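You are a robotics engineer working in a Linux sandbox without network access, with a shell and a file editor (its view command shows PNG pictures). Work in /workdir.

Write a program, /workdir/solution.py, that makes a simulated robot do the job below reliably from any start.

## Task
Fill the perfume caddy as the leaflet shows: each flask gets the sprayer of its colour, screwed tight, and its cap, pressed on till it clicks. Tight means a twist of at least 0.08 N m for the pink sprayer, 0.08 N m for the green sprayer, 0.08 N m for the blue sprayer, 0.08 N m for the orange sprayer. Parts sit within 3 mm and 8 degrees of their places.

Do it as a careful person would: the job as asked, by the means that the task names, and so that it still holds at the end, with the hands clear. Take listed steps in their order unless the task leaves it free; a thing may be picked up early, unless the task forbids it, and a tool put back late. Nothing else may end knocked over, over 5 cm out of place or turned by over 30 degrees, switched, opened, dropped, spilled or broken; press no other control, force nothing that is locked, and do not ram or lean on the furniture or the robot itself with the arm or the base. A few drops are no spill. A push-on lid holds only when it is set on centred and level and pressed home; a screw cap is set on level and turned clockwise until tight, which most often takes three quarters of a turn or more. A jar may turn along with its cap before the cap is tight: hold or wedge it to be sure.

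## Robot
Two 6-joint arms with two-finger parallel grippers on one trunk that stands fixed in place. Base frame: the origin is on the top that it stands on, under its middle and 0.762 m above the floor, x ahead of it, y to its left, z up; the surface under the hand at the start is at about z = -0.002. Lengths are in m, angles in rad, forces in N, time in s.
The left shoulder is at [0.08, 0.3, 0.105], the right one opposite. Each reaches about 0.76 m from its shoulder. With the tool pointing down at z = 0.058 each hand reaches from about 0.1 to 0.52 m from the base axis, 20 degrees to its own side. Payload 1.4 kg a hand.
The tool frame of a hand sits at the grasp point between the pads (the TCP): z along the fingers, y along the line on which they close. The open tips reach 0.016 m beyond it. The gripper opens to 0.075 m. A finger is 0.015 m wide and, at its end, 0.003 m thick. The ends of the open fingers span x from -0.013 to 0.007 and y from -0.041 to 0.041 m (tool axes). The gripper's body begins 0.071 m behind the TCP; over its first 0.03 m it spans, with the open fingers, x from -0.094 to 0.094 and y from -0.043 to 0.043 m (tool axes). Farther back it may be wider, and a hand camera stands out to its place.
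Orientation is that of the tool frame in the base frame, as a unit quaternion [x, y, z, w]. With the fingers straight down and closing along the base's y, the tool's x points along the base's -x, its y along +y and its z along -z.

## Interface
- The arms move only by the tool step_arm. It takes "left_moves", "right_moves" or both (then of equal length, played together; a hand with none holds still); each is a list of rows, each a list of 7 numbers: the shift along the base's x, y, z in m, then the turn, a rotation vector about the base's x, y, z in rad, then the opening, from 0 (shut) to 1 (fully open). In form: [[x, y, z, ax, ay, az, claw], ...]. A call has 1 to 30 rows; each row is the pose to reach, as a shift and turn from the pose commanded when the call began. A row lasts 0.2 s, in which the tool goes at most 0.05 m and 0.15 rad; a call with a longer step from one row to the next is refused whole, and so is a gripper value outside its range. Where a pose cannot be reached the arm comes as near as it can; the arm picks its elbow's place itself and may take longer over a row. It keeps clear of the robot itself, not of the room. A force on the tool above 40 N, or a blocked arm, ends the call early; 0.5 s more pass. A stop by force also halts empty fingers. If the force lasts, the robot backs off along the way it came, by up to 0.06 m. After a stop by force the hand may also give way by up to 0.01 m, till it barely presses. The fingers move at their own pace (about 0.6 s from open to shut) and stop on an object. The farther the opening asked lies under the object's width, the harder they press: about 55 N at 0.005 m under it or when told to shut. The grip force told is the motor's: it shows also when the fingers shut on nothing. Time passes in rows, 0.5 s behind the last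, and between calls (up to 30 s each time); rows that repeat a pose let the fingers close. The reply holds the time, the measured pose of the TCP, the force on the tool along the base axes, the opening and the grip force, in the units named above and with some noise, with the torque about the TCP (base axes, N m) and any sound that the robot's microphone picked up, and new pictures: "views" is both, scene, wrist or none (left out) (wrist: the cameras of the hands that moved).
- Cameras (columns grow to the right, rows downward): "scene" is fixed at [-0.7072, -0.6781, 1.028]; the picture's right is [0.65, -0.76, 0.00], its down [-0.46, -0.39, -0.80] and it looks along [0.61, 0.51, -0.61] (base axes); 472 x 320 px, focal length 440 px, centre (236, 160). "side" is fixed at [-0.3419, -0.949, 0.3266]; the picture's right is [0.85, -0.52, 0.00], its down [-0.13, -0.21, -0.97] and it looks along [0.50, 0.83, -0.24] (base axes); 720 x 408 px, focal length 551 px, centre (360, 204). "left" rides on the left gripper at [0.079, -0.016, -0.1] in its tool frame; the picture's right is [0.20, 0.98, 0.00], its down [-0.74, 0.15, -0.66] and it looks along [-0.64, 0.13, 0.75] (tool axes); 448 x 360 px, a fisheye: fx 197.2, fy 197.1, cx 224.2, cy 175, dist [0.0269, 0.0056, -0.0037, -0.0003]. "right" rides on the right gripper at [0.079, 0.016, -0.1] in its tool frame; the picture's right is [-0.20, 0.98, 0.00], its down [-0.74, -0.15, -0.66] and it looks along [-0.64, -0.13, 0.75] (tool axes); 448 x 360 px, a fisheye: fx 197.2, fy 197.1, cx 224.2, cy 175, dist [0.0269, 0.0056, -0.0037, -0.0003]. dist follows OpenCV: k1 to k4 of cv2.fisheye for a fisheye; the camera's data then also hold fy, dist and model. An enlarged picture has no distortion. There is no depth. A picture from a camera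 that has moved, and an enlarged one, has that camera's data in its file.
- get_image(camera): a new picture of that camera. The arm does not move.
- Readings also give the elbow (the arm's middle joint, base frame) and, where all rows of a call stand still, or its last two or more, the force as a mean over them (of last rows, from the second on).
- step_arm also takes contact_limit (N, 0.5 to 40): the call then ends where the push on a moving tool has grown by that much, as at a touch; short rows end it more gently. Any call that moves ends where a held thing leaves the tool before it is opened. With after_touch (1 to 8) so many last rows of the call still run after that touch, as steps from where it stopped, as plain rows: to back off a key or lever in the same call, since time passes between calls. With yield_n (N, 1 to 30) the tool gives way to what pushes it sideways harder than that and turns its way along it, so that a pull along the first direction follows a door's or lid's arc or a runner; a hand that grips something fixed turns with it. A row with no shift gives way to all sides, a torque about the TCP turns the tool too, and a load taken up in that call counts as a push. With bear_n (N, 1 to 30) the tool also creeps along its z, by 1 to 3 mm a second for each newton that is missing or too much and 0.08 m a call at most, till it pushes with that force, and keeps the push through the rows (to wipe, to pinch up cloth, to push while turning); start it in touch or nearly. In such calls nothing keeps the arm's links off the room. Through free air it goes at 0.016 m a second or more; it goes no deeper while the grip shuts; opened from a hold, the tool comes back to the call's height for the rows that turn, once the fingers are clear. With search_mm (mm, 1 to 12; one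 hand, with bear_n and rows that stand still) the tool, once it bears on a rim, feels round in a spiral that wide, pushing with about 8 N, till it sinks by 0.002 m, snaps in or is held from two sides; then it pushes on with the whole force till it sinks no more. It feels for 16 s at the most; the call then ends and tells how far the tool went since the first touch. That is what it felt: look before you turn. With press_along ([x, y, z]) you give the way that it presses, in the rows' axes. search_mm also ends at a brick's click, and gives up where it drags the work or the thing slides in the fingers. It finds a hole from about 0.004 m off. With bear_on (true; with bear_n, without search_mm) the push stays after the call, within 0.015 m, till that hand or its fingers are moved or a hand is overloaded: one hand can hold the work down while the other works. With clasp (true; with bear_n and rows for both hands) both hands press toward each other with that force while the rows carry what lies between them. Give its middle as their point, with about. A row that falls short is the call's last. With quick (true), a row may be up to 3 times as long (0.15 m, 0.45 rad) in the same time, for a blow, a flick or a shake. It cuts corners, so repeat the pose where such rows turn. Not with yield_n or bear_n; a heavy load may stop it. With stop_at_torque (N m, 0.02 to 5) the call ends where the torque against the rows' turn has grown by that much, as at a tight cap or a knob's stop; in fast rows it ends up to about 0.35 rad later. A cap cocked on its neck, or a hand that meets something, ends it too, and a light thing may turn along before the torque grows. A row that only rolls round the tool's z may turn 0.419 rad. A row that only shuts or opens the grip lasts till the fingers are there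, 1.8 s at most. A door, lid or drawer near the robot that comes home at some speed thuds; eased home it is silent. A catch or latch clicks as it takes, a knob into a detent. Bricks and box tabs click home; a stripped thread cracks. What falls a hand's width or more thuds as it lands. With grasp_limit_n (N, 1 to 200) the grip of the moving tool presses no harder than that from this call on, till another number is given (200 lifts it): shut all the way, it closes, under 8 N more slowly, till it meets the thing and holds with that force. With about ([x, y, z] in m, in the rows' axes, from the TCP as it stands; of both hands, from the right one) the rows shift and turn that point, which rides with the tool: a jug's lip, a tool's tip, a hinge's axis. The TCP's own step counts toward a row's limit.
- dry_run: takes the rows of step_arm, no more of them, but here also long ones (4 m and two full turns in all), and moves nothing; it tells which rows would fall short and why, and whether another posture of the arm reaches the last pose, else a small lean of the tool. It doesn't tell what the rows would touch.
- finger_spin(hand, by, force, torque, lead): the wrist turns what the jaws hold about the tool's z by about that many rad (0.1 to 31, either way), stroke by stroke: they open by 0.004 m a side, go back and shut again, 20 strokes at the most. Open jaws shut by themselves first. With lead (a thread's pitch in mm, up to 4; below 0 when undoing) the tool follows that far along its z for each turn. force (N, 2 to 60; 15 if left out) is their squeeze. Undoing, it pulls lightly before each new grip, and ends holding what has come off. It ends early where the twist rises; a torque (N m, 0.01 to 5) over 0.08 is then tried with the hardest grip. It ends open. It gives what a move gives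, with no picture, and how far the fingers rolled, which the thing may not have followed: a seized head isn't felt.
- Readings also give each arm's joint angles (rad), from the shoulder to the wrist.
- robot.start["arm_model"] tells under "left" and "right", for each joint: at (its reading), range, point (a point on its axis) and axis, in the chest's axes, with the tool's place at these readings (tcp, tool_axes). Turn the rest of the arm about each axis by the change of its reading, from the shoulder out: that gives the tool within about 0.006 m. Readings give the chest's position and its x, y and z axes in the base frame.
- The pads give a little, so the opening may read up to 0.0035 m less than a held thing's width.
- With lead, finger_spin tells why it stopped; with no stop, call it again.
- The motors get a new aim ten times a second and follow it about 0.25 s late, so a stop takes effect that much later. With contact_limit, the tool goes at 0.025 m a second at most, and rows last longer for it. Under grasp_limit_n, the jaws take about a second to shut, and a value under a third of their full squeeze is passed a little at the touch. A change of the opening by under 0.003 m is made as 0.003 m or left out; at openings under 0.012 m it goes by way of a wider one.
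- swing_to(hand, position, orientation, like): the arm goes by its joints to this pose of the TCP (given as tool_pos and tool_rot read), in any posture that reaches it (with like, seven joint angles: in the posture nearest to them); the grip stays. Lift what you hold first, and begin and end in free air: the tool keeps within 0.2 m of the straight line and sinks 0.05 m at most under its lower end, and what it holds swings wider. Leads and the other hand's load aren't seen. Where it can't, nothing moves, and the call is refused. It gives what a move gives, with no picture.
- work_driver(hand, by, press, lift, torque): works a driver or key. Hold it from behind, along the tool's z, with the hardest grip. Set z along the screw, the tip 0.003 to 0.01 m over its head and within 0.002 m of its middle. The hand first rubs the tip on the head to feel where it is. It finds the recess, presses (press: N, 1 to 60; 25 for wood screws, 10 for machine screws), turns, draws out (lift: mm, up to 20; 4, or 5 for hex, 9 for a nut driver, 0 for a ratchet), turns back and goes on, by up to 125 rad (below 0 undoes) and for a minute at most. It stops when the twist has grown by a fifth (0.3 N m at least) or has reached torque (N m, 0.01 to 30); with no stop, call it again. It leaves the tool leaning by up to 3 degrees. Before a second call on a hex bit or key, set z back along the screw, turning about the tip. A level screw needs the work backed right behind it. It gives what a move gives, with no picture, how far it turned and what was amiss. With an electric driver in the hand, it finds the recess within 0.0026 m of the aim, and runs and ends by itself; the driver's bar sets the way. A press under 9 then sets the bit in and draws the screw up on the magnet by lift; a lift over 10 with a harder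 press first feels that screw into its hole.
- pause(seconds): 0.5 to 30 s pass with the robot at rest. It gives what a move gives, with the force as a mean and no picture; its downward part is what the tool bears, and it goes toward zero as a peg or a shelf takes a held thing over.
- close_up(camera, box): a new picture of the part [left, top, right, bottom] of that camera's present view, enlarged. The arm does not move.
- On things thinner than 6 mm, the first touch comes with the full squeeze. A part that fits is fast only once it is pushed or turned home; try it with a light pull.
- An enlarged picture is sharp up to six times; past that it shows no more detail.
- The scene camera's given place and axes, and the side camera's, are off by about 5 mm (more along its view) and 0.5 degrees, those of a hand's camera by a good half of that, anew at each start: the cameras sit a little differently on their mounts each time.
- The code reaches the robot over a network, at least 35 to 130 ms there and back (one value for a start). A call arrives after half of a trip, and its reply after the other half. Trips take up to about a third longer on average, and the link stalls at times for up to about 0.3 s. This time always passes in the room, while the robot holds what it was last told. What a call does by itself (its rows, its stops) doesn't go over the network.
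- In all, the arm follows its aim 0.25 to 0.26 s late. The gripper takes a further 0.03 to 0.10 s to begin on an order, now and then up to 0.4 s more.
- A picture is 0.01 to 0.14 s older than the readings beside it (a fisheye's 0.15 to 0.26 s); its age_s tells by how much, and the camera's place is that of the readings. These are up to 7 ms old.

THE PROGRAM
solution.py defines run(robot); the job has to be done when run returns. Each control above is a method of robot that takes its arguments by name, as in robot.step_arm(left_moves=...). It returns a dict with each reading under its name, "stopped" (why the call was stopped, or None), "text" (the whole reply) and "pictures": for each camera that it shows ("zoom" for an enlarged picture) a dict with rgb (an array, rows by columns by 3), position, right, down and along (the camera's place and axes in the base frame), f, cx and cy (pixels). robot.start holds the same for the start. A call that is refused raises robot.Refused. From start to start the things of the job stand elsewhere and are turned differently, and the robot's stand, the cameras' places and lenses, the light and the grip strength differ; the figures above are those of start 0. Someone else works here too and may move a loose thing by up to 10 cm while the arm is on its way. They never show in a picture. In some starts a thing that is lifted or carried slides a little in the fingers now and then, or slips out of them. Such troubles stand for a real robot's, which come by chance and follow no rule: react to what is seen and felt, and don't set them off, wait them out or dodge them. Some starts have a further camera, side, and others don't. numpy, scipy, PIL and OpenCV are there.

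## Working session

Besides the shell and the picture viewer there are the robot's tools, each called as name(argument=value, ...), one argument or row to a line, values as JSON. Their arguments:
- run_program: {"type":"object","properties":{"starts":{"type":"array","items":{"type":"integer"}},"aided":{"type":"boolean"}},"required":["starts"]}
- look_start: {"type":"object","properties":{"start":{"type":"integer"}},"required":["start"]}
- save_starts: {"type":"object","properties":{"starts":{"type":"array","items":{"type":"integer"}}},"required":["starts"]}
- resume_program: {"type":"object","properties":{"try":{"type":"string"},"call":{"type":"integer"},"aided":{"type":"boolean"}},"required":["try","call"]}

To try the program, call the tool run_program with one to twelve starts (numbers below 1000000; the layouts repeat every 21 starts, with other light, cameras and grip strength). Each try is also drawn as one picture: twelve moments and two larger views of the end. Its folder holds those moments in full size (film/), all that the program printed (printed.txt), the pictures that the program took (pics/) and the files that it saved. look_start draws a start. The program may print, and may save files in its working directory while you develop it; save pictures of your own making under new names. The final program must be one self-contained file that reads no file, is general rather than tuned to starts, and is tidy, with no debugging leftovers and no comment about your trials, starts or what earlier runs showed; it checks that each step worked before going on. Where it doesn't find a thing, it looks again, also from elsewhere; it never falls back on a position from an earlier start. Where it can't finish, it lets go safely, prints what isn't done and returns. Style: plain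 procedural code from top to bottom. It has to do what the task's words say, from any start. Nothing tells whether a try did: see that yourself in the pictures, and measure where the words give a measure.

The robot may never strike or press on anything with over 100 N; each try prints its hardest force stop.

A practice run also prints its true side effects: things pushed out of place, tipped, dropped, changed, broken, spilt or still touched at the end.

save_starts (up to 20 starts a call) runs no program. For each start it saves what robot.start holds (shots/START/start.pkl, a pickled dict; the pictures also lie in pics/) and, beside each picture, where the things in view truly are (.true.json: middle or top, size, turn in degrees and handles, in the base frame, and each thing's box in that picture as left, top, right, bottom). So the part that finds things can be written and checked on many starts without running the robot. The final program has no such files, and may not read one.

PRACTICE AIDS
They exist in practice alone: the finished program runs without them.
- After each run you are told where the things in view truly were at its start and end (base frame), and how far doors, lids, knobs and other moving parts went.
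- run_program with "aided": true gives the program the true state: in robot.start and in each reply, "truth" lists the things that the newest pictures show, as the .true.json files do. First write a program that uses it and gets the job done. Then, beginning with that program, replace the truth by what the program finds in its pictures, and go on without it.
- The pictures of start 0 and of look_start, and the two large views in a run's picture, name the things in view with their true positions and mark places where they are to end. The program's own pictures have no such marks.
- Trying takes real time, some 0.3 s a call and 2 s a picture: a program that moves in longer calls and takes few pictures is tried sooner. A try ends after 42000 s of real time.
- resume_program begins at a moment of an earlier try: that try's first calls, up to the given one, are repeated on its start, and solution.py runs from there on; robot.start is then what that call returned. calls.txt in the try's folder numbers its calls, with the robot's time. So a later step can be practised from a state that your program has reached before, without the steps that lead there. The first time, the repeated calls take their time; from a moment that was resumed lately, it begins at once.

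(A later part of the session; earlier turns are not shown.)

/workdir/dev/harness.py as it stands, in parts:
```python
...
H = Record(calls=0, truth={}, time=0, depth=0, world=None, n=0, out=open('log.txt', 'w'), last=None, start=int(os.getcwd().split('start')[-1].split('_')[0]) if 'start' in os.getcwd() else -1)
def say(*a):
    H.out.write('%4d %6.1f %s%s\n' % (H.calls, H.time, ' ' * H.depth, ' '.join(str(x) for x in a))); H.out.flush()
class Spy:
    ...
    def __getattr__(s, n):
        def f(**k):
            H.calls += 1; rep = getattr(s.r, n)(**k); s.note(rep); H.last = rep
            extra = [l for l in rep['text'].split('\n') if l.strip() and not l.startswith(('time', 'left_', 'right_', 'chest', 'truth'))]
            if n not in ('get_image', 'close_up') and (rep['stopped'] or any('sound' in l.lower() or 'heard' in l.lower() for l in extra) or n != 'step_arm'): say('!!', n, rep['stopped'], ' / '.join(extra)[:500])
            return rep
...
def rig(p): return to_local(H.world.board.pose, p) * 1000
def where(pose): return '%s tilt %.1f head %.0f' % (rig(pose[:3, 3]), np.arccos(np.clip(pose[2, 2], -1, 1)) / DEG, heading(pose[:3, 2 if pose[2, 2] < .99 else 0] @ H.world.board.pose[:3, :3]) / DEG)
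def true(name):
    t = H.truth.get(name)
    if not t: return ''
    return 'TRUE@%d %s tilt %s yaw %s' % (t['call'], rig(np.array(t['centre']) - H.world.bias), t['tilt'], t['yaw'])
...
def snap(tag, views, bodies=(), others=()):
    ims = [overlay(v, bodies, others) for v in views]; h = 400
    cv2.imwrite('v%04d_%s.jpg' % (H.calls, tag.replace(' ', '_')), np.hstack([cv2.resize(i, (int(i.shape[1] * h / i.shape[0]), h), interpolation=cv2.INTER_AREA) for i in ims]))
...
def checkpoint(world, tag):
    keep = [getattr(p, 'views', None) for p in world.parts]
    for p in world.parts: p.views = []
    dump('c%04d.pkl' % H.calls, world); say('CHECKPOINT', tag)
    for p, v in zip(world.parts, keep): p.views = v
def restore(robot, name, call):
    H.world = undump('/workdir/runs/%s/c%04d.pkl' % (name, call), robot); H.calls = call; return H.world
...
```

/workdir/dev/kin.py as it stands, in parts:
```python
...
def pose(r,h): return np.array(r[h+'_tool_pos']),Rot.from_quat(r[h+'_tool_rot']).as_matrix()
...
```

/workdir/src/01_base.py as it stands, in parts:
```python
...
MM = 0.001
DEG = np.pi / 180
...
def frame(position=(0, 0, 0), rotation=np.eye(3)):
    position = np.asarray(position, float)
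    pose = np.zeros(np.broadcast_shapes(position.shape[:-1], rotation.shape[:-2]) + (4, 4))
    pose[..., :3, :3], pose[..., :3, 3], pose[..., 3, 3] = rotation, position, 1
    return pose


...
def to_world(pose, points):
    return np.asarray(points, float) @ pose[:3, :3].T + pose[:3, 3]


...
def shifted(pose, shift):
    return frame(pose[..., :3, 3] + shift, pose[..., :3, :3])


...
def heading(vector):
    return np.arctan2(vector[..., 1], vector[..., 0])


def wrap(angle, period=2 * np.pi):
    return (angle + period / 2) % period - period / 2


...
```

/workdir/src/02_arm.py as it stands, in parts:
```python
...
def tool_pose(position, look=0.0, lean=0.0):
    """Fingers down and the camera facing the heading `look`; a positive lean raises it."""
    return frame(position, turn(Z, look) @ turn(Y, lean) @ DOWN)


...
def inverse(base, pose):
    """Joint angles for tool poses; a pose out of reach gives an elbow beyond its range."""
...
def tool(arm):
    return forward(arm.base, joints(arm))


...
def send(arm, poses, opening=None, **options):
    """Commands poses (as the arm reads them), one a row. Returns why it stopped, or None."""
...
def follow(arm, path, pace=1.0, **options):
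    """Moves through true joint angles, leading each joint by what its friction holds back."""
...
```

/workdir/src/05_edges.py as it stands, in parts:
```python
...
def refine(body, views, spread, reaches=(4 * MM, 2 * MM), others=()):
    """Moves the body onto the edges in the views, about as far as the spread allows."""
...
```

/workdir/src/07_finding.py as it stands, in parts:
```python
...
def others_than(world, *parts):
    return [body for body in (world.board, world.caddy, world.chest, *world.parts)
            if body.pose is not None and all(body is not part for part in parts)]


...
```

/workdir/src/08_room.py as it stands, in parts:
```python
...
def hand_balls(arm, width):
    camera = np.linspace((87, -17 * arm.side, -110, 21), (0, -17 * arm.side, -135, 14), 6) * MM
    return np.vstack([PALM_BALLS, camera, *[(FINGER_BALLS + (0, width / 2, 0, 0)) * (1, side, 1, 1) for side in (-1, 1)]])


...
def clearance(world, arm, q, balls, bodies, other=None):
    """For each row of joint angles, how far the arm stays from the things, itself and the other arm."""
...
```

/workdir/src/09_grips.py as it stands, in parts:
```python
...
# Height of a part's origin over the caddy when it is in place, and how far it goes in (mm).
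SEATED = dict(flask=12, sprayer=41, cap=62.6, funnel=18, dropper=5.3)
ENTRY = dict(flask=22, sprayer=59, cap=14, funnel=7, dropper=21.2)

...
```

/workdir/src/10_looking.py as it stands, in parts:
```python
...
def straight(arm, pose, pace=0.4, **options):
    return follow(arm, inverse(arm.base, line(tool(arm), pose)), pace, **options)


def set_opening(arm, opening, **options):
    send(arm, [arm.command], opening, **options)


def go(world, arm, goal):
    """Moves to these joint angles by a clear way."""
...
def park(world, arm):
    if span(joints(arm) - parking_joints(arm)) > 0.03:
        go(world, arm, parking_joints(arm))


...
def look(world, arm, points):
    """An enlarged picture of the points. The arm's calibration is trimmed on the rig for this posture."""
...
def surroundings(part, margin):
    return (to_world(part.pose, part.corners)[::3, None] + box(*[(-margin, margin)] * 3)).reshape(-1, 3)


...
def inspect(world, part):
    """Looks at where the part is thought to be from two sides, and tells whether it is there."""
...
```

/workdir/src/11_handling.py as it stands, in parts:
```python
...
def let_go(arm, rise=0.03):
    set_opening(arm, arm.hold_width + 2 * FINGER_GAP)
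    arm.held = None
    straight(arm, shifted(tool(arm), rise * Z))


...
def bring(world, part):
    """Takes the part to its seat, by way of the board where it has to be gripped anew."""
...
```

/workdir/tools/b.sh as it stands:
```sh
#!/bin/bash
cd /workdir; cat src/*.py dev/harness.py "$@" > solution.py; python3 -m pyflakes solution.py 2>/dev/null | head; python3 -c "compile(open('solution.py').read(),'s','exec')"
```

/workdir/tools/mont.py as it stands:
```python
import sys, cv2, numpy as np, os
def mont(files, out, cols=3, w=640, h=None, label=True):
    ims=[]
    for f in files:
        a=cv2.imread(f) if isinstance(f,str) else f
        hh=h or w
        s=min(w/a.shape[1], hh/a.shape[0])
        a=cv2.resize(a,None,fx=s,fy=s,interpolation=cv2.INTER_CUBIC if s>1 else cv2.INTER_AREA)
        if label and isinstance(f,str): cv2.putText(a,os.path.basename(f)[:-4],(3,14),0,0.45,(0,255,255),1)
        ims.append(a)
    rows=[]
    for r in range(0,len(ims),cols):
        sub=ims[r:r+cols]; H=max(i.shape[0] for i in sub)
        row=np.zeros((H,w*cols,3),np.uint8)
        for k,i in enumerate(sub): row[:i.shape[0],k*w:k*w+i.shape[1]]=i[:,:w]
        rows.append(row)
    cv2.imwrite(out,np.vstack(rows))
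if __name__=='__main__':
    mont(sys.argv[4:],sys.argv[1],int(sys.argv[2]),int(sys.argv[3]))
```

```bash
cd /workdir && python3 tools/mont.py /tmp/m.png 2 900 runs/011_start2/v0299*.jpg runs/011_start2/v0320*.jpg runs/011_start6/*grip_pink_spr*.jpg runs/011_start2/v0143*; awk '/CHECKPOINT pink sprayer/,0' runs/011_start6/log.txt | cut -c1-190 | grep -E 'pick|took|check|straight' | tail -14; grep -h -E 'home_in' runs/011*/log.txt | cut -c 13-; tail -3 runs/011_start6/calls.txt
```

```text
 289  325.5   pick left worth -11 w22 h-1 d6 lean -38 skew 0 slant 10 pitch 52
 295  333.8   straight l [-461.7   -9.1   -8.1] miss [-0.1  0.7 -0.9][0.1 0.5 0.3] F [-0.1  0.8  3.6] w 30.8
 301  340.2   straight l [-461.5    1.3   49.1] miss [-0.8 -0.3 -3.7][-0.4  0.4  0.1] F [ 0.6 -0.4 -3. ] w 21.2
 301  340.2  took pink sprayer w 21.2 grip [0.7 0.  9.6] pitch 52.7 side -0.0
 311  356.4  check_grip w 21.2 grip [0.9 0.6 9.5] pitch 52.3 side 0.2 like 0.47 mid [-115.2    0.3   93.8] TRUE@311 [-115.     1.6   93.5] tilt 0 yaw 95.0
 312  357.8  straight l [-117.1   -8.1  108.1] miss [-0.1 -0.9 -1.3][ 0.3 -0.2 -0.2] F [-0.4  1.8  0.9] w 21.2
 316  361.5  straight l [-117.1   -8.1  100.1] miss [-0.5 -0.4 -0.1][ 0.1  0.2 -0.2] F [-0.3  1.5  1.7] w 21.2
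 317  362.6  straight l [-117.2   -7.9   92.1] miss [-0.6 -0.4  0.1][ 0.   0.1 -0.2] F [0.2 0.7 2.3] w 21.2
 318  363.8  straight l [-117.3   -7.8   84.1] miss [-0.6 -1.2 -0.1][ 0.1  0.2 -0.1] F [0.3 0.8 2.2] w 21.2
 319  364.9  straight l [-117.6   -7.7   76.1] miss [-0.7 -1.  -0.1][-0.   0.1 -0.1] F [1.2 0.4 1.7] w 21.2
 320  366.1  straight l [-117.8   -7.6   68.1] miss [-0.9 -1.2 -0.1][ 0.1  0.2 -0.2] F [ 0.1 -2.7  1.6] w 21.2
 321  367.3  straight l [-117.9   -7.5   60.1] miss [-0.9 -0.7  0.1][ 0.   0.  -0.1] F [-0.3  0.3  2.2] w 21.2
 322  368.4  straight l [-117.9   -7.4   52.1] miss [-0.8 -0.7  3.6][-0.3 -0.1 -0.1] F [-0.5 -0.5  3. ] w 21.2
  home_in [ 0.1 -0.1 -0.9][ 0.  -0.1 -0. ]
 home_in [-0.7 -0.1 -1.2][ 0.5  0.2 -0. ]
  home_in [ 0.3 -0.1 -1.5][0.2 0.2 0. ]
 home_in [-0.2  0.5 -2.4][0.5 0.3 0.1]
  home_in [ 1.3  0.8 -1.5][ 0.1 -0.2  0.2]
 home_in [ 0.3 -0.1 -1. ][-0.4  0.4  0.2]
  home_in [-0.3 -0.6 -0.8][-0.1 -0.1 -0.1]
 home_in [-0.9  0.  -2.4][-0.2  0.6  0.2]
  home_in [-0.6  0.2 -0.3][0.1 0.1 0.3]
 home_in [-0.   0.3 -2.4][ 0.4  0.2 -0.1]
  home_in [-0.2  0.7 -1.3][-0.1  0.3  0. ]
 home_in [-1.  -0.5 -0.5][ 0.4  0.3 -0.3]
  home_in [ 0.1  0.2 -0.1][0.  0.3 0.1]
 home_in [ 0.6 -1.   1.2][ 0.1  0.  -0. ]
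  home_in [-0.4  0.3 -2.4][0.2 0.2 0.1]
 home_in [-0.1  0.   0.1][-0.1  0.4  0.4]
  home_in [-0.4  0.3 -1.1][0.1 0.3 0.3]
 home_in [-0.6  0.4 -1.2][-0.3  0.3 -0.3]
  home_in [-0.3 -0.4 -0.9][-0.1  0.4 -0. ]
 home_in [-0.6 -0.6 -2.3][ 0.4  0.2 -0.2]
320 366.1 s step_arm
321 367.3 s step_arm
322 368.4 s step_arm
```

View /tmp/m.png

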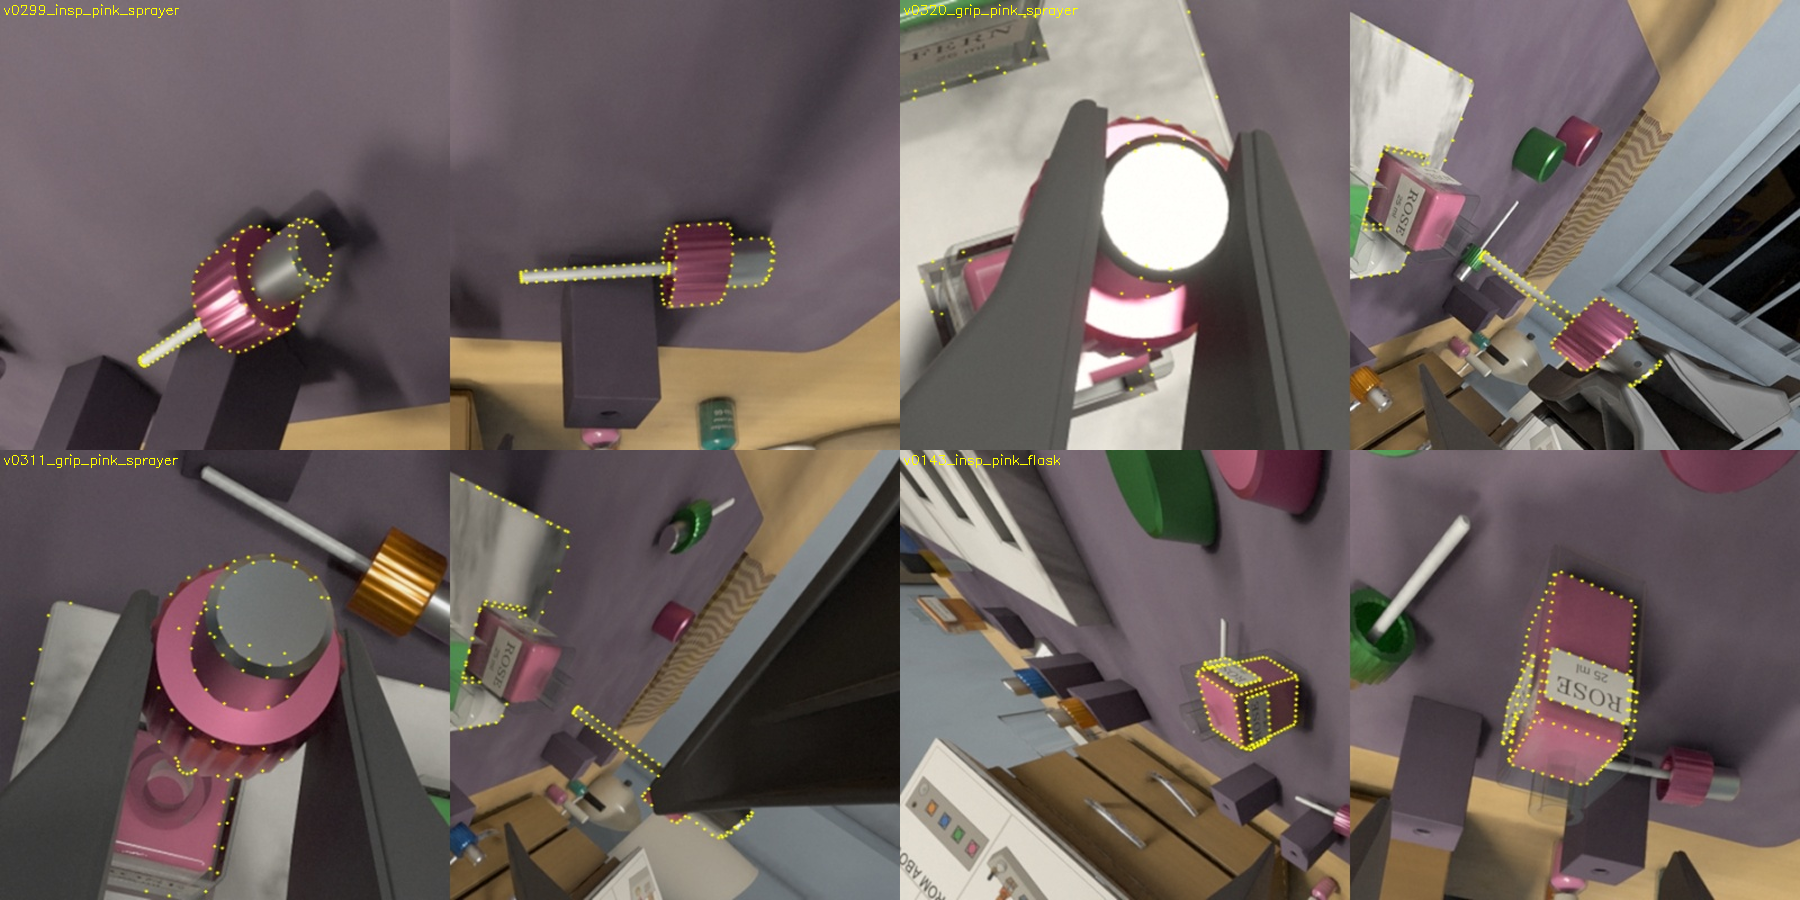

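```bash
cd /workdir
cat > dev/e5.py <<'E'
def tr(robot,arm,name,tag=''):
    robot.get_image(camera=arm.name); T=tool(arm)
    say(tag,rig(T[:3,3]),'look %.0f'%(heading(-T[:3,0])/DEG),'lag6 %.1f'%((inverse(arm.given_base,arm.command)-arm.q)[5]/DEG),'F',arm.force,'M',(arm.torque*100).round(),'w %.1f g %.0f'%(arm.width*1e3,H.last[arm.name+'_finger_force']),true(name),H.truth['pink flask']['yaw'])
def run(robot):
    robot=Spy(robot); w=restore(robot,'011_start6',322); L,R=w.arms; p=w.parts[4]
    try:
        tr(robot,R,p.name,'start')
        for k in range(2):
            send(L,[shifted(L.command,-.003*Z)]); tr(robot,L,p.name,'push')
        c=L.command; send(L,[shifted(c,.0025*np.r_[np.cos(a),np.sin(a),0]) for a in np.arange(12)]+[c]); tr(robot,L,p.name,'wiggle')
        straight(L,tool(L)); let_go(L); tr(robot,R,p.name,'released'); park(w,L); tr(robot,R,p.name,'later')
        top=to_world(w.caddy.pose,[-.117,0,.062]); set_opening(R,.032)
        looks=np.arange(-150,151,15); q=inverse(R.base,tool_pose(top,looks*DEG)); say(list(zip(looks.tolist(),(clearance(w,R,q,hand_balls(R,.032),others_than(w,p))*1e3).round().tolist())))
        go(w,R,inverse(R.base,tool_pose(top+.03*Z,100*DEG))); v=look(w,R,surroundings(p,.01)); refine(p,[v],np.array([1,1,1,30,30,1])*MM); snap('top',[v],[p]); say(where(p.pose))
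        top[:2]=p.pose[:2,3]
        straight(R,tool_pose(top,100*DEG)); checkpoint(w,'around')
        for s in range(4):
            set_opening(R,0,grasp_limit_n=10); tr(robot,R,p.name,'grip')
            for a in range(80,-61,-20):
                follow(R,inverse(R.base,tool_pose(top-.003*Z,np.array([a+10,a])*DEG))); tr(robot,R,p.name,'turn')
            checkpoint(w,'stroke'); set_opening(R,.032); follow(R,inverse(R.base,tool_pose(top,np.arange(-50,101,10)*DEG)))
    except Exception as e:
        say(traceback.format_exc()); print(repr(e))
    checkpoint(w,'end')
E
tools/b.sh dev/e5.py
```

```text
(no output)
```

resume_program(
  try="011_start6",
  call=322,
  aided=true,
)

```text
start 6: the program ran to its end; ended at 368 s after 1 calls; force stops 0; side effects: sc pump pink is still touched; picture: runs/012_start6/film.png
truly, at the start (base frame, m): pink scent flask middle [0.377, 0.31, 0.033], turned 24.0 degrees; green scent flask middle [0.32, 0.169, 0.033], turned -123.0 degrees; blue scent flask middle [0.43, -0.375, 0.033], turned -144.0 degrees; orange scent flask middle [0.239, -0.379, 0.033], turned 5.0 degrees; little funnel middle [0.445, -0.308, 0.017], turned 111.0 degrees; dropper middle [0.238, -0.316, 0.025], turned -179.0 degrees; pink sprayer middle [0.317, 0.314, 0.009], turned -81.0 degrees; pink flask cap middle [0.284, 0.24, 0.012], turned 36.0 degrees; green sprayer middle [0.231, 0.165, 0.009], turned 24.0 degrees; green flask cap middle [0.441, 0.307, 0.012], turned 177.0 degrees; blue sprayer middle [0.42, -0.04, 0.042], turned 175.0 degrees; blue flask cap middle [0.288, -0.36, 0.012], turned -171.0 degrees; orange sprayer middle [0.385, -0.066, 0.009], turned -17.0 degrees; orange flask cap middle [0.337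, -0.402, 0.012], turned 142.0 degrees; nail polish cap middle [0.513, 0.253, 0.038], turned -93.0 degrees; nail polish bottle middle [0.513, 0.253, 0.016], turned -93.0 degrees
truly, at the end (base frame, m): pink scent flask middle [0.307, -0.034, 0.039], turned -89.0 degrees; green scent flask middle [0.307, -0.093, 0.039], turned -180.0 degrees; blue scent flask middle [0.308, -0.155, 0.039], turned -89.0 degrees; orange scent flask middle [0.308, -0.214, 0.039], turned 0.0 degrees; little funnel middle [0.445, -0.308, 0.017], turned 111.0 degrees; dropper middle [0.238, -0.316, 0.025], turned -179.0 degrees; pink sprayer middle [0.307, -0.034, 0.061], turned 95.0 degrees; pink flask cap middle [0.284, 0.24, 0.012], turned 36.0 degrees; green sprayer middle [0.231, 0.165, 0.009], turned 24.0 degrees; green flask cap middle [0.441, 0.307, 0.012], turned 177.0 degrees; blue sprayer middle [0.42, -0.04, 0.042], turned 175.0 degrees; blue flask cap middle [0.288, -0.36, 0.012], turned -171.0 degrees; orange sprayer middle [0.385, -0.066, 0.009], turned -17.0 degrees; orange flask cap middle [0.337, -0.402, 0.012], turned 142.0 degrees; purple work board middle [0.327, -0.059, 0.021], turned -90.0 degrees; perfume caddy middle [0.308, -0.151, 0.016], turned -90.0 degrees
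KeyError('right_finger_force')
```

```bash
cd /workdir && d=runs/$(ls runs | tail -1); echo $d; cut -c1-5,13-200 $d/log.txt; head -3 $d/calls.txt; tail -1 $d/calls.txt
```

```text
runs/012_start6
 323 Traceback (most recent call last):
  Filtion.py", line 1695, in run
    t,R,p.name,'start')
    ~^^^^^^^^^^^^^^^^^^
  Filtion.py", line 1691, in tr
    srig(T[:3,3]),'look %.0f'%(heading(-T[:3,0])/DEG),'lag6 %.1f'%((inverse(arm.given_base,arm.command)-arm.q)[5]/DEG),'F',arm.force,'M',(arm.torque*100).round(),'w %.1f g %.0f'%(arm.width*1e3,
                                                                                                                                                                                                 
KeyEright_finger_force'

 323 CHECKPOINT end
1 1.8 s step_arm
2 3.5 s step_arm
3 4.5 s step_arm
323 368.5 s get_image
```

```bash
cd /workdir && sed -i "s/s.note(rep); H.last = rep/s.note(rep); H.last = rep if 'left_width' in rep or 'right_width' in rep else H.last or {}/" dev/harness.py && sed -i "s/H.last\[arm.name+'_finger_force'\]/H.last.get(arm.name+'_finger_force',0)/" dev/e5.py && tools/b.sh dev/e5.py
cat > tools/l.sh <<'E'
#!/bin/bash
d=/workdir/runs/${1:-$(ls /workdir/runs | tail -1)}; echo $d; sed -E 's/^ *([0-9]+) +[0-9.]+ /\1 /; s/ +/ /g; s/\[ /[/g; s/ \]/]/g; s/\. / /g; s/\.\]/]/g' $d/log.txt | cut -c1-${W:-220}
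E
chmod +x tools/l.sh
```

```text
(no output)
```

resume_program(
  try="011_start6",
  call=322,
  aided=true,
)

```text
start 6: the program ran to its end; ended at 483 s after 106 calls; force stops 0; side effects: none; picture: runs/013_start6/film.png
truly, at the start (base frame, m): pink scent flask middle [0.377, 0.31, 0.033], turned 24.0 degrees; green scent flask middle [0.32, 0.169, 0.033], turned -123.0 degrees; blue scent flask middle [0.43, -0.375, 0.033], turned -144.0 degrees; orange scent flask middle [0.239, -0.379, 0.033], turned 5.0 degrees; little funnel middle [0.445, -0.308, 0.017], turned 111.0 degrees; dropper middle [0.238, -0.316, 0.025], turned -179.0 degrees; pink sprayer middle [0.317, 0.314, 0.009], turned -81.0 degrees; pink flask cap middle [0.284, 0.24, 0.012], turned 36.0 degrees; green sprayer middle [0.231, 0.165, 0.009], turned 24.0 degrees; green flask cap middle [0.441, 0.307, 0.012], turned 177.0 degrees; blue sprayer middle [0.42, -0.04, 0.042], turned 175.0 degrees; blue flask cap middle [0.288, -0.36, 0.012], turned -171.0 degrees; orange sprayer middle [0.385, -0.066, 0.009], turned -17.0 degrees; orange flask cap middle [0.337, -0.402, 0.012], turned 142.0 degrees; nail polish cap middle [0.513, 0.253, 0.038], turned -93.0 degrees; nail polish bottle middle [0.513, 0.253, 0.016], turned -93.0 degrees
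truly, at the end (base frame, m): pink scent flask middle [0.307, -0.034, 0.039], turned -92.0 degrees; green scent flask middle [0.308, -0.093, 0.039], turned -180.0 degrees; blue scent flask middle [0.308, -0.155, 0.039], turned -89.0 degrees; orange scent flask middle [0.308, -0.215, 0.039], turned 0.0 degrees; little funnel middle [0.445, -0.308, 0.017], turned 111.0 degrees; dropper middle [0.238, -0.316, 0.025], turned -179.0 degrees; pink sprayer middle [0.307, -0.034, 0.057], turned -179.0 degrees; pink flask cap middle [0.284, 0.24, 0.012], turned 36.0 degrees; green sprayer middle [0.231, 0.165, 0.009], turned 24.0 degrees; green flask cap middle [0.441, 0.307, 0.012], turned 177.0 degrees; blue sprayer middle [0.42, -0.04, 0.042], turned 175.0 degrees; blue flask cap middle [0.288, -0.36, 0.012], turned -171.0 degrees; orange sprayer middle [0.385, -0.066, 0.009], turned -17.0 degrees; orange flask cap middle [0.337, -0.402, 0.012], turned 142.0 degrees; purple work board middle [0.327, -0.059, 0.021], turned -90.0 degrees; perfume caddy middle [0.308, -0.151, 0.016], turned -90.0 degrees
```

```bash
cd /workdir && tools/l.sh
```

```text
/workdir/runs/013_start6
323 start [-54.1 52 70.7] look 14 lag6 0.0 F [-0.3 -1.1 1.4] M [-6 -3 -3] w 37.7 g 0 TRUE@323 [-117 0.6 34.5] tilt 0 yaw 95.0 -89.0
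325 push [-116.9 -7.8 55.2] look -176 lag6 -0.1 F [-0.4 -0.3 3.7] M [11 15 0] w 21.2 g 21 TRUE@325 [-117 0.6 34.5] tilt 0 yaw 95.0 -89.0
327 push [-117.2 -7.4 54.9] look -175 lag6 0.2 F [-0.3 0.8 4.2] M [12 15 0] w 21.2 g 22 TRUE@327 [-117 1.6 34.5] tilt 0 yaw 95.0 -89.0
329 wiggle [-117 -6.1 54.6] look -175 lag6 -0.0 F [-0.9 -0.2 4.2] M [6 4 0] w 21.2 g 21 TRUE@329 [-116 1.6 34.5] tilt 0 yaw 95.0 -89.0
330 straight l [-117 -6.1 54.6] miss [-0.9 -0.6 0.6][0.1 -0.1 -0.2] F [0 1.8 0] w 21.2
332 straight l [-116.2 -6.9 85.5] miss [-0.4 -0.8 -2.1][0.5 0.1 -0.1] F [1 0.4 -1.9] w 32.2
333 released [-54.1 52 70.7] look 14 lag6 0.0 F [-0.3 -1.1 1.4] M [-6 -3 -3] w 37.7 g 0 TRUE@333 [-116 1.6 34.5] tilt 0 yaw 95.0 -89.0
333 path left 2 0.7s
337 later [-54.1 52 70.7] look 14 lag6 0.0 F [-0.3 -1.1 1.4] M [-6 -3 -3] w 37.7 g 0 TRUE@337 [-116 1.6 34.5] tilt 0 yaw 95.0 -89.0
338 [(-150, -50.0), (-135, -50.0), (-120, -50.0), (-105, -50.0), (-90, -50.0), (-75, 8.0), (-60, 8.0), (-45, 9.0), (-30, 8.0), (-15, 8.0), (0, 8.0), (15, 9.0), (30, 9.0), (45, 9.0), (60, 9.0), (75, 8.0), (90, 8.0), (105,
338 path right 2 0.4s
343 look right trim [-0 -0.3 0.1][-0.1 0 -0] 0.65/303
343 [-115.4 1.3 50.6] tilt 2.6 head 87
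344 straight r [-115.4 1.3 62] miss [-0.3 0.6 -3.5][-0.4 0.3 0.4] F [2.6 4 1.4] w 33.7
344 CHECKPOINT around
346 grip [-115.7 1.2 58.3] look 100 lag6 0.1 F [2.9 3.3 0.6] M [-6 1 -1] w 21.1 g 12 TRUE@346 [-116 1.6 34.5] tilt 0 yaw 95.0 -89.0
348 turn [-115 0.5 58.6] look 80 lag6 0.5 F [-2.6 -3.6 0.3] M [-3 3 6] w 20.9 g 11 TRUE@348 [-116 0.6 34.5] tilt 1 yaw 78.0 -92.0
350 turn [-115 -0 58.5] look 60 lag6 0.6 F [-4.5 -3.1 0.1] M [4 4 5] w 20.8 g 10 TRUE@350 [-116 0.6 34.5] tilt 1 yaw 58.0 -92.0
352 turn [-115.6 -0.3 58.7] look 40 lag6 0.6 F [-3.6 -2.5 0.2] M [5 5 4] w 20.8 g 9 TRUE@352 [-117 0.6 34.5] tilt 1 yaw 39.0 -93.0
354 turn [-116.1 -0.1 57.9] look 20 lag6 0.5 F [5.8 5.1 1.4] M [1 3 5] w 20.8 g 10 TRUE@354 [-117 0.6 34.5] tilt 0 yaw 19.0 -93.0
356 turn [-116.8 -0.6 57.9] look 0 lag6 0.3 F [2.7 2.9 -0.1] M [7 4 6] w 20.8 g 10 TRUE@356 [-117 0.6 34.5] tilt 0 yaw -1.0 -93.0
358 turn [-116.8 -0.1 57.5] look -20 lag6 0.5 F [2.9 4.6 0.9] M [-7 4 9] w 20.8 g 9 TRUE@358 [-117 0.6 33.5] tilt 0 yaw -21.0 -93.0
360 turn [-117.5 0 57.4] look -40 lag6 0.4 F [3.1 4 1.3] M [3 -5 8] w 20.8 g 9 TRUE@360 [-117 1.6 33.5] tilt 0 yaw -41.0 -93.0
362 turn [-117.3 0.7 57.7] look -60 lag6 0.8 F [3.3 3.4 0] M [5 0 2] w 20.8 g 10 TRUE@362 [-117 1.6 33.5] tilt 1 yaw -61.0 -92.0
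362 CHECKPOINT stroke
367 grip [-116.2 1.4 60.3] look 100 lag6 0.1 F [2 2.6 -0.4] M [-3 2 -1] w 21.6 g 10 TRUE@367 [-117 1.6 33.5] tilt 1 yaw -60.0 -92.0
369 turn [-115.9 1 60.3] look 80 lag6 0.4 F [-4.5 -3.1 0.3] M [1 -2 1] w 21.6 g 10 TRUE@369 [-117 1.6 33.5] tilt 1 yaw -80.0 -93.0
371 turn [-115.8 0.9 60.1] look 60 lag6 0.4 F [-7.1 -7 0.5] M [7 -1 10] w 21.6 g 9 TRUE@371 [-117 1.6 33.5] tilt 1 yaw -101.0 -93.0
373 turn [-115.5 0.6 60.1] look 40 lag6 0.5 F [-4.6 -4.3 0.1] M [3 -2 7] w 21.6 g 10 TRUE@373 [-117 1.6 33.5] tilt 1 yaw -121.0 -92.0
375 turn [-116.1 0.8 59.8] look 20 lag6 0.5 F [3.4 4.7 1.8] M [4 -3 8] w 21.6 g 10 TRUE@375 [-117 1.6 33.5] tilt 1 yaw -140.0 -93.0
377 turn [-116.2 0.6 59.5] look 0 lag6 0.5 F [2.6 3.6 0.7] M [-2 0 5] w 21.6 g 10 TRUE@377 [-117 1.6 32.5] tilt 1 yaw -160.0 -93.0
379 turn [-116.5 0.5 59.1] look -20 lag6 0.7 F [3 3.7 1.8] M [1 4 3] w 21.6 g 10 TRUE@379 [-117 1.6 32.5] tilt 1 yaw 180.0 -93.0
381 turn [-116.9 0.5 58.9] look -40 lag6 0.6 F [3 3.2 1.4] M [1 3 5] w 21.6 g 10 TRUE@381 [-117 1.6 32.5] tilt 1 yaw 160.0 -93.0
383 turn [-116.9 0 58.8] look -60 lag6 0.1 F [2.9 3.1 0.5] M [-5 0 6] w 21.6 g 10 TRUE@383 [-117 0.6 32.5] tilt 1 yaw 139.0 -93.0
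383 CHECKPOINT stroke
388 grip [-115.5 1.3 60.6] look 100 lag6 0.1 F [1.4 1.4 0.3] M [-3 0 -1] w 21.0 g 8 TRUE@388 [-117 1.6 32.5] tilt 1 yaw 140.0 -92.0
390 turn [-115.3 0.9 60.4] look 80 lag6 0.3 F [-4.4 -3.3 -0.3] M [-2 2 8] w 21.0 g 8 TRUE@390 [-117 1.6 32.5] tilt 0 yaw 119.0 -93.0
392 turn [-115.5 0.5 60.2] look 60 lag6 0.4 F [-4 -4.1 0] M [2 2 4] w 21.0 g 7 TRUE@392 [-117 1.6 32.5] tilt 1 yaw 99.0 -93.0
394 turn [-115.7 0.3 60.2] look 40 lag6 0.4 F [-3 -1.9 0.1] M [1 0 3] w 21.0 g 7 TRUE@394 [-117 1.6 32.5] tilt 1 yaw 79.0 -93.0
396 turn [-116 0.3 59.6] look 20 lag6 0.4 F [3.1 4.5 1.3] M [1 1 6] w 21.0 g 8 TRUE@396 [-117 1.6 31.5] tilt 1 yaw 59.0 -93.0
398 turn [-116.2 -0 59.8] look 0 lag6 0.5 F [6.5 7.6 2.4] M [-6 3 12] w 21.0 g 8 TRUE@398 [-117 1.6 31.5] tilt 1 yaw 39.0 -93.0
400 turn [-117 -0 59] look -20 lag6 0.4 F [1.2 2.7 1.3] M [7 3 5] w 21.0 g 8 TRUE@400 [-117 1.6 31.5] tilt 0 yaw 19.0 -93.0
402 turn [-117.2 0.2 59.2] look -40 lag6 0.6 F [1.6 2.1 1.3] M [0 2 6] w 21.0 g 8 TRUE@402 [-117 1.6 31.5] tilt 0 yaw -1.0 -93.0
404 turn [-117.4 0 59.2] look -60 lag6 0.5 F [5.6 5 1.2] M [1 10 8] w 21.0 g 8 TRUE@404 [-117 1.6 31.5] tilt 1 yaw -21.0 -93.0
404 CHECKPOINT stroke
409 grip [-115.7 1.4 61.3] look 100 lag6 -0.1 F [1.8 1.9 0.2] M [-2 0 -2] w 21.3 g 13 TRUE@409 [-117 1.6 31.5] tilt 1 yaw -20.0 -92.0
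411 turn [-115.7 1 61] look 80 lag6 0.4 F [-4.2 -2.6 0.3] M [7 0 1] w 21.3 g 12 TRUE@411 [-117 1.6 31.5] tilt 0 yaw -40.0 -93.0
413 turn [-115.6 0.8 61.2] look 60 lag6 0.6 F [-3.9 -3.2 0] M [-6 -3 4] w 21.3 g 13 TRUE@413 [-117 1.6 31.5] tilt 1 yaw -60.0 -93.0
415 turn [-115.6 0.7 61.1] look 40 lag6 0.4 F [0.3 1.1 2.3] M [2 3 5] w 21.3 g 13 TRUE@415 [-117 1.6 31.5] tilt 1 yaw -80.0 -93.0
417 turn [-116.2 -0.1 60.3] look 20 lag6 0.4 F [0.9 1.6 0.9] M [1 -1 4] w 21.3 g 12 TRUE@417 [-117 1.6 30.5] tilt 1 yaw -100.0 -93.0
419 turn [-116 0.2 60.5] look 0 lag6 0.5 F [4 4.4 2.5] M [9 -1 5] w 21.3 g 12 TRUE@419 [-117 1.6 30.5] tilt 1 yaw -120.0 -93.0
421 turn [-116.6 0.2 59.9] look -20 lag6 0.5 F [0.1 0.2 0] M [4 -4 9] w 21.3 g 12 TRUE@421 [-117 1.6 30.5] tilt 1 yaw -140.0 -93.0
423 turn [-117.1 0.3 59.6] look -40 lag6 0.2 F [1.9 1.8 0.1] M [1 1 9] w 21.3 g 13 TRUE@423 [-117 1.6 30.5] tilt 1 yaw -160.0 -93.0
425 turn [-117.1 0.2 60] look -60 lag6 0.8 F [2.6 2.4 0.1] M [-3 -6 3] w 21.3 g 13 TRUE@425 [-116 1.6 30.5] tilt 1 yaw -180.0 -92.0
425 CHECKPOINT stroke
428 CHECKPOINT end
```

```bash
cd /workdir && head -3 dev/e5.py > dev/tr.py && cat > dev/e6.py <<'E'
def run(robot):
    robot=Spy(robot); w=restore(robot,'013_start6',428); L,R=w.arms; p=w.parts[4]
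    try:
        top=to_world(w.caddy.pose,[-.1163,0.0008,.057])
        for g in (10,10,6,15,25,55):
            set_opening(R,0,grasp_limit_n=g); tr(robot,R,p.name,'grip %d'%g); n=0
            for a in range(80,-61,-20):
                y=H.truth[p.name]['yaw']
                follow(R,inverse(R.base,tool_pose(top-.001*Z,np.array([a+10,a])*DEG))); tr(robot,R,p.name,'turn')
                n+=abs(wrap(H.truth[p.name]['yaw']-y,360))<10
                if n>2: break
            if g==6: say(H.last['text'])
            checkpoint(w,'stroke'); set_opening(R,.032); follow(R,inverse(R.base,tool_pose(top,np.arange(a,101,10)*DEG)))
    except Exception as e:
        say(traceback.format_exc()); print(repr(e))
    checkpoint(w,'end')
E
tools/b.sh dev/tr.py dev/e6.py
```

```text
(no output)
```

resume_program(
  try="013_start6",
  call=428,
  aided=true,
)

```text
start 6: the program ran to its end; ended at 567 s after 82 calls; force stops 0; side effects: none; picture: runs/014_start6/film.png
truly, at the start (base frame, m): pink scent flask middle [0.377, 0.31, 0.033], turned 24.0 degrees; green scent flask middle [0.32, 0.169, 0.033], turned -123.0 degrees; blue scent flask middle [0.43, -0.375, 0.033], turned -144.0 degrees; orange scent flask middle [0.239, -0.379, 0.033], turned 5.0 degrees; little funnel middle [0.445, -0.308, 0.017], turned 111.0 degrees; dropper middle [0.238, -0.316, 0.025], turned -179.0 degrees; pink sprayer middle [0.317, 0.314, 0.009], turned -81.0 degrees; pink flask cap middle [0.284, 0.24, 0.012], turned 36.0 degrees; green sprayer middle [0.231, 0.165, 0.009], turned 24.0 degrees; green flask cap middle [0.441, 0.307, 0.012], turned 177.0 degrees; blue sprayer middle [0.42, -0.04, 0.042], turned 175.0 degrees; blue flask cap middle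 [0.288, -0.36, 0.012], turned -171.0 degrees; orange sprayer middle [0.385, -0.066, 0.009], turned -17.0 degrees; orange flask cap middle [0.337, -0.402, 0.012], turned 142.0 degrees; nail polish cap middle [0.513, 0.253, 0.038], turned -93.0 degrees; nail polish bottle middle [0.513, 0.253, 0.016], turned -93.0 degrees
truly, at the end (base frame, m): pink scent flask middle [0.308, -0.034, 0.039], turned -93.0 degrees; green scent flask middle [0.308, -0.093, 0.039], turned -180.0 degrees; blue scent flask middle [0.308, -0.155, 0.039], turned -90.0 degrees; orange scent flask middle [0.308, -0.215, 0.039], turned 0.0 degrees; little funnel middle [0.445, -0.308, 0.017], turned 111.0 degrees; dropper middle [0.238, -0.316, 0.025], turned -179.0 degrees; pink sprayer middle [0.308, -0.034, 0.055], turned -88.0 degrees; pink flask cap middle [0.284, 0.24, 0.012], turned 36.0 degrees; green sprayer middle [0.231, 0.165, 0.009], turned 24.0 degrees; green flask cap middle [0.441, 0.307, 0.012], turned 177.0 degrees; blue sprayer middle [0.42, -0.04, 0.042], turned 175.0 degrees; blue flask cap middle [0.288, -0.36, 0.012], turned -171.0 degrees; orange sprayer middle [0.385, -0.066, 0.009], turned -17.0 degrees; orange flask cap middle [0.337, -0.402, 0.012], turned 142.0 degrees; purple work board middle [0.327, -0.059, 0.021], turned -90.0 degrees; perfume caddy middle [0.308, -0.152, 0.016], turned -90.0 degrees
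```

```bash
cd /workdir && tools/l.sh
```

```text
/workdir/runs/014_start6
430 grip 10 [-115.8 1.8 61.4] look 100 lag6 -0.1 F [1.9 0.9 0.2] M [-5 1 1] w 21.2 g 11 TRUE@430 [-117 1.6 30.5] tilt 1 yaw -179.0 -92.0
432 turn [-116 1.6 61.3] look 80 lag6 0.5 F [0.5 1 1.4] M [2 1 5] w 21.2 g 11 TRUE@432 [-117 1.6 30.5] tilt 1 yaw 160.0 -93.0
434 turn [-115.9 1 61.2] look 60 lag6 0.3 F [1.1 0.6 3.8] M [3 2 8] w 21.2 g 10 TRUE@434 [-117 1.6 30.5] tilt 1 yaw 140.0 -93.0
436 turn [-116.1 1.1 60.7] look 40 lag6 0.4 F [-0.3 0.4 2] M [-4 -10 5] w 21.2 g 10 TRUE@436 [-117 1.6 29.5] tilt 1 yaw 120.0 -93.0
438 turn [-116.2 0.3 60] look 20 lag6 0.4 F [0 0.4 0.7] M [3 8 5] w 21.2 g 10 TRUE@438 [-117 0.6 29.5] tilt 0 yaw 100.0 -93.0
440 turn [-116.7 0.6 59.8] look 0 lag6 0.5 F [1.3 1.5 3.4] M [-2 -10 -1] w 21.2 g 10 TRUE@440 [-117 1.6 29.5] tilt 0 yaw 80.0 -93.0
442 turn [-117 0.5 59.7] look -20 lag6 0.8 F [2.6 3.8 2.8] M [-3 -5 5] w 21.2 g 10 TRUE@442 [-117 1.6 29.5] tilt 0 yaw 60.0 -93.0
444 turn [-117.3 0.5 59.4] look -40 lag6 0.6 F [3.4 3.3 3.1] M [-1 -12 6] w 21.2 g 10 TRUE@444 [-117 1.6 29.5] tilt 0 yaw 40.0 -93.0
446 turn [-117.1 0.6 59.3] look -60 lag6 0.6 F [-3.2 -1.6 -0.2] M [-5 -8 6] w 21.2 g 10 TRUE@446 [-117 1.6 29.5] tilt 0 yaw 20.0 -93.0
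446 CHECKPOINT stroke
451 grip 10 [-117.1 0.8 56.4] look 100 lag6 -0.1 F [2.2 1.7 0.2] M [4 0 -6] w 20.9 g 21 TRUE@451 [-117 1.6 29.5] tilt 1 yaw 21.0 -92.0
453 turn [-116.9 1.5 56.2] look 80 lag6 0.5 F [-3 -3.7 -1.1] M [-4 2 2] w 21.0 g 11 TRUE@453 [-117 1.6 29.5] tilt 1 yaw 1.0 -93.0
455 turn [-116.7 1.2 56.1] look 60 lag6 0.5 F [-6.2 -4.4 0.2] M [-5 -6 9] w 21.0 g 11 TRUE@455 [-117 1.6 28.5] tilt 0 yaw -19.0 -93.0
457 turn [-116.8 1.3 55.9] look 40 lag6 0.4 F [-1.4 -1.1 0.2] M [-1 4 5] w 21.0 g 12 TRUE@457 [-117 1.6 28.5] tilt 0 yaw -39.0 -93.0
459 turn [-116.7 1.2 55.4] look 20 lag6 0.4 F [3.2 2.6 1.1] M [5 2 2] w 21.0 g 11 TRUE@459 [-117 1.6 28.5] tilt 0 yaw -58.0 -93.0
461 turn [-117.1 1.8 55.5] look 1 lag6 0.9 F [3.6 3.6 1.6] M [3 6 12] w 20.7 g 9 TRUE@461 [-117 1.6 28.5] tilt 0 yaw -72.0 -93.0
463 turn [-116.8 1.3 55.2] look -19 lag6 1.2 F [1.3 2.2 -0.3] M [-10 2 16] w 20.9 g 10 TRUE@463 [-117 1.6 28.5] tilt 0 yaw -87.0 -93.0
465 turn [-116.1 1.8 55] look -39 lag6 1.0 F [2.7 1.8 0.1] M [0 -5 7] w 21.5 g 9 TRUE@465 [-117 1.6 28.5] tilt 0 yaw -88.0 -93.0
467 turn [-114.9 1.6 55.3] look -60 lag6 1.1 F [5.8 3.7 1] M [-7 3 14] w 21.3 g 9 TRUE@467 [-117 1.6 28.5] tilt 0 yaw -88.0 -93.0
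467 CHECKPOINT stroke
472 grip 6 [-117.3 1.4 56.1] look 100 lag6 -0.0 F [2.5 2.1 0.9] M [-1 2 -4] w 21.1 g 10 TRUE@472 [-117 1.6 28.5] tilt 1 yaw -87.0 -92.0
474 turn [-115.8 0.3 56.6] look 81 lag6 1.0 F [-2.5 -3.2 0.9] M [4 7 12] w 21.6 g 6 TRUE@474 [-117 0.6 28.5] tilt 0 yaw -88.0 -93.0
476 turn [-115.3 0 56.5] look 60 lag6 0.5 F [-3.7 -2.9 -0.5] M [5 4 4] w 21.2 g 4 TRUE@476 [-117 1.6 28.5] tilt 0 yaw -88.0 -93.0
478 turn [-115.6 -0.5 56.4] look 40 lag6 0.5 F [0.7 0.9 0.2] M [4 2 11] w 21.7 g 7 TRUE@478 [-117 1.6 28.5] tilt 0 yaw -88.0 -93.0
478 time: 533.6
left_tool_pos: [0.1982, 0.3855, 0.15]
left_tool_rot: [-0.241, 0.97, -0.005, 0.025]
left_force: [-0.1, -0.1, 2.2]
left_wrist_torque: [0.04, 0.06, -0.03]
left_width: 0.0322
left_finger_force: 0.2
left_joint angles: [-0.56, -0.284, 0.0, 1.962, 1.421, 1.546, -0.072]
left_elbow: [0.0141, 0.271, 0.3579]
right_tool_pos: [0.3101, -0.0477, 0.0846]
right_tool_rot: [-0.313, 0.948, -0.007, -0.047]
right_force: [0.7, 0.9, 0.2]
right_wrist_torque: [0.04, 0.02, 0.11]
right_width: 0.0217
right_finger_force: 6.9
right_joint angles: [0.761, 0.597, 0.0, 1.23, 1.407, 1.543, 0.122]
right_elbow: [0.1821, -0.1841, 0.323]
right joints allow a turn about the tool's z of: [1.92, -2.269]
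chest position: [0.0001, 0.0002, 0.1051]
chest axes: [[1.0, 0.0, 0.0], [0.0, 1.0, 0.0], [0.0, 0.0, 1.0]]
478 CHECKPOINT stroke
482 grip 15 [-117.6 1.4 56.8] look 100 lag6 -0.1 F [1.3 0.6 -0.4] M [7 5 1] w 21.0 g 15 TRUE@482 [-117 1.6 28.5] tilt 1 yaw -87.0 -92.0
484 turn [-115.9 0.8 56.7] look 81 lag6 1.6 F [-2.9 -3 0] M [-3 11 18] w 21.2 g 16 TRUE@484 [-117 1.6 28.5] tilt 0 yaw -88.0 -93.0
486 turn [-116.5 1 56.1] look 60 lag6 0.5 F [-3.6 -3.3 -0.1] M [0 7 5] w 20.8 g 14 TRUE@486 [-117 1.6 28.5] tilt 0 yaw -88.0 -93.0
488 turn [-116.6 1 56.5] look 41 lag6 1.2 F [-0.1 1.3 1] M [4 3 20] w 21.3 g 16 TRUE@488 [-117 1.6 28.5] tilt 0 yaw -88.0 -93.0
488 CHECKPOINT stroke
492 grip 25 [-116.7 0.7 56.3] look 100 lag6 -0.1 F [0.4 0.2 0.7] M [0 3 1] w 20.8 g 21 TRUE@492 [-117 0.6 28.5] tilt 0 yaw -88.0 -92.0
494 turn [-117.3 1.1 56.7] look 82 lag6 2.0 F [-2.7 -0.9 -0.1] M [-3 3 28] w 20.9 g 28 TRUE@494 [-117 1.6 28.5] tilt 0 yaw -88.0 -93.0
496 turn [-116.4 1 56.5] look 60 lag6 0.6 F [-3.2 -2.5 0] M [2 5 7] w 20.5 g 22 TRUE@496 [-117 1.6 28.5] tilt 0 yaw -88.0 -93.0
498 turn [-116.5 0.7 56.7] look 41 lag6 1.7 F [2.2 2.4 1.8] M [-3 3 27] w 21.1 g 26 TRUE@498 [-117 1.6 28.5] tilt 0 yaw -88.0 -93.0
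498 CHECKPOINT stroke
502 grip 55 [-117.8 1.3 56.4] look 100 lag6 -0.3 F [3 3.4 -0.2] M [-2 5 -3] w 20.5 g 54 TRUE@502 [-117 1.6 28.5] tilt 1 yaw -88.0 -92.0
504 turn [-116.7 2.2 56.3] look 84 lag6 3.7 F [-3.2 -2.4 -0.4] M [0 2 60] w 20.5 g 54 TRUE@504 [-117 1.6 28.5] tilt 0 yaw -89.0 -93.0
506 turn [-116.6 1.1 56.2] look 61 lag6 1.3 F [-2.4 -0.4 0.2] M [-2 0 16] w 20.4 g 54 TRUE@506 [-117 1.6 28.5] tilt 0 yaw -88.0 -93.0
508 turn [-116.5 2.4 56.2] look 43 lag6 3.4 F [0.2 2.1 0.7] M [0 5 51] w 20.8 g 54 TRUE@508 [-117 1.6 28.5] tilt 0 yaw -89.0 -93.0
508 CHECKPOINT stroke
510 CHECKPOINT end
```

```bash
cd /workdir
sed -i 's/SEATED = dict(flask=12, sprayer=41, cap=62.6/SEATED = dict(flask=12, sprayer=50.5, cap=66.1/; s/ENTRY = dict(flask=22, sprayer=59,/ENTRY = dict(flask=22, sprayer=49.5,/' src/09_grips.py
python3 - <<'E'
p='/workdir/dev/harness.py'; s=open(p).read()
s=s.replace("('time', 'left_', 'right_', 'chest', 'truth'))]","('time', 'left_', 'right_', 'chest', 'truth')) and 'joints allow' not in l]")
s=s.replace("any('sound' in l.lower() or 'heard' in l.lower() for l in extra) or","extra or")
open(p,'w').write(s)
E
cat > dev/e7.py <<'E'
def run(robot):
    robot=Spy(robot); w=restore(robot,'014_start6',510); L,R=w.arms; s=w.parts[4]; p=w.parts[8]
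    s.pose=w.caddy.pose@frame([-.1165,.0005,.0445])
    global lower
    def lower(arm,goal,heights):
        for h in (12,8,4,0,-4,-8,-14,-20,-28,-36,-44):
            straight(arm,shifted(goal,h*MM*Z),.15); c='click' in arm.text; tr(robot,arm,p.name,'h %d'%h)
            if c: break
        checkpoint(w,'pressed'); straight(arm,tool(arm)); return 0
    try:
        straight(R,shifted(tool(R),.04*Z)); bring(w,p); tr(robot,L,p.name); tr(robot,R,p.name); inspect(w,p)
    except Exception as e:
        say(traceback.format_exc()); print(repr(e))
    checkpoint(w,'end')
E
tools/b.sh dev/tr.py dev/e7.py
```

```text
(no output)
```

resume_program(
  try="014_start6",
  call=510,
  aided=true,
)

```text
start 6: the program ran to its end; ended at 650 s after 72 calls; force stops 0; side effects: none; picture: runs/015_start6/film.png
truly, at the start (base frame, m): pink scent flask middle [0.377, 0.31, 0.033], turned 24.0 degrees; green scent flask middle [0.32, 0.169, 0.033], turned -123.0 degrees; blue scent flask middle [0.43, -0.375, 0.033], turned -144.0 degrees; orange scent flask middle [0.239, -0.379, 0.033], turned 5.0 degrees; little funnel middle [0.445, -0.308, 0.017], turned 111.0 degrees; dropper middle [0.238, -0.316, 0.025], turned -179.0 degrees; pink sprayer middle [0.317, 0.314, 0.009], turned -81.0 degrees; pink flask cap middle [0.284, 0.24, 0.012], turned 36.0 degrees; green sprayer middle [0.231, 0.165, 0.009], turned 24.0 degrees; green flask cap middle [0.441, 0.307, 0.012], turned 177.0 degrees; blue sprayer middle [0.42, -0.04, 0.042], turned 175.0 degrees; blue flask cap middle [0.288, -0.36, 0.012], turned -171.0 degrees; orange sprayer middle [0.385, -0.066, 0.009], turned -17.0 degrees; orange flask cap middle [0.337, -0.402, 0.012],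 turned 142.0 degrees; nail polish cap middle [0.513, 0.253, 0.038], turned -93.0 degrees; nail polish bottle middle [0.513, 0.253, 0.016], turned -93.0 degrees
truly, at the end (base frame, m): pink scent flask middle [0.308, -0.034, 0.039], turned -90.0 degrees; green scent flask middle [0.308, -0.094, 0.039], turned -180.0 degrees; blue scent flask middle [0.308, -0.155, 0.039], turned -90.0 degrees; orange scent flask middle [0.308, -0.215, 0.039], turned 0.0 degrees; little funnel middle [0.446, -0.308, 0.017], turned 111.0 degrees; dropper middle [0.238, -0.317, 0.025], turned -179.0 degrees; pink sprayer middle [0.308, -0.034, 0.055], turned -85.0 degrees; pink flask cap middle [0.308, -0.034, 0.093], turned -76.0 degrees; green sprayer middle [0.231, 0.165, 0.009], turned 24.0 degrees; green flask cap middle [0.441, 0.307, 0.012], turned 177.0 degrees; blue sprayer middle [0.42, -0.04, 0.042], turned 175.0 degrees; blue flask cap middle [0.288, -0.36, 0.012], turned -171.0 degrees; orange sprayer middle [0.385, -0.066, 0.009], turned -17.0 degrees; orange flask cap middle [0.337, -0.402, 0.012], turned 142.0 degrees; purple work board middle [0.328, -0.059, 0.021], turned -90.0 degrees; perfume caddy middle [0.309, -0.152, 0.016], turned -90.0 degrees
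```

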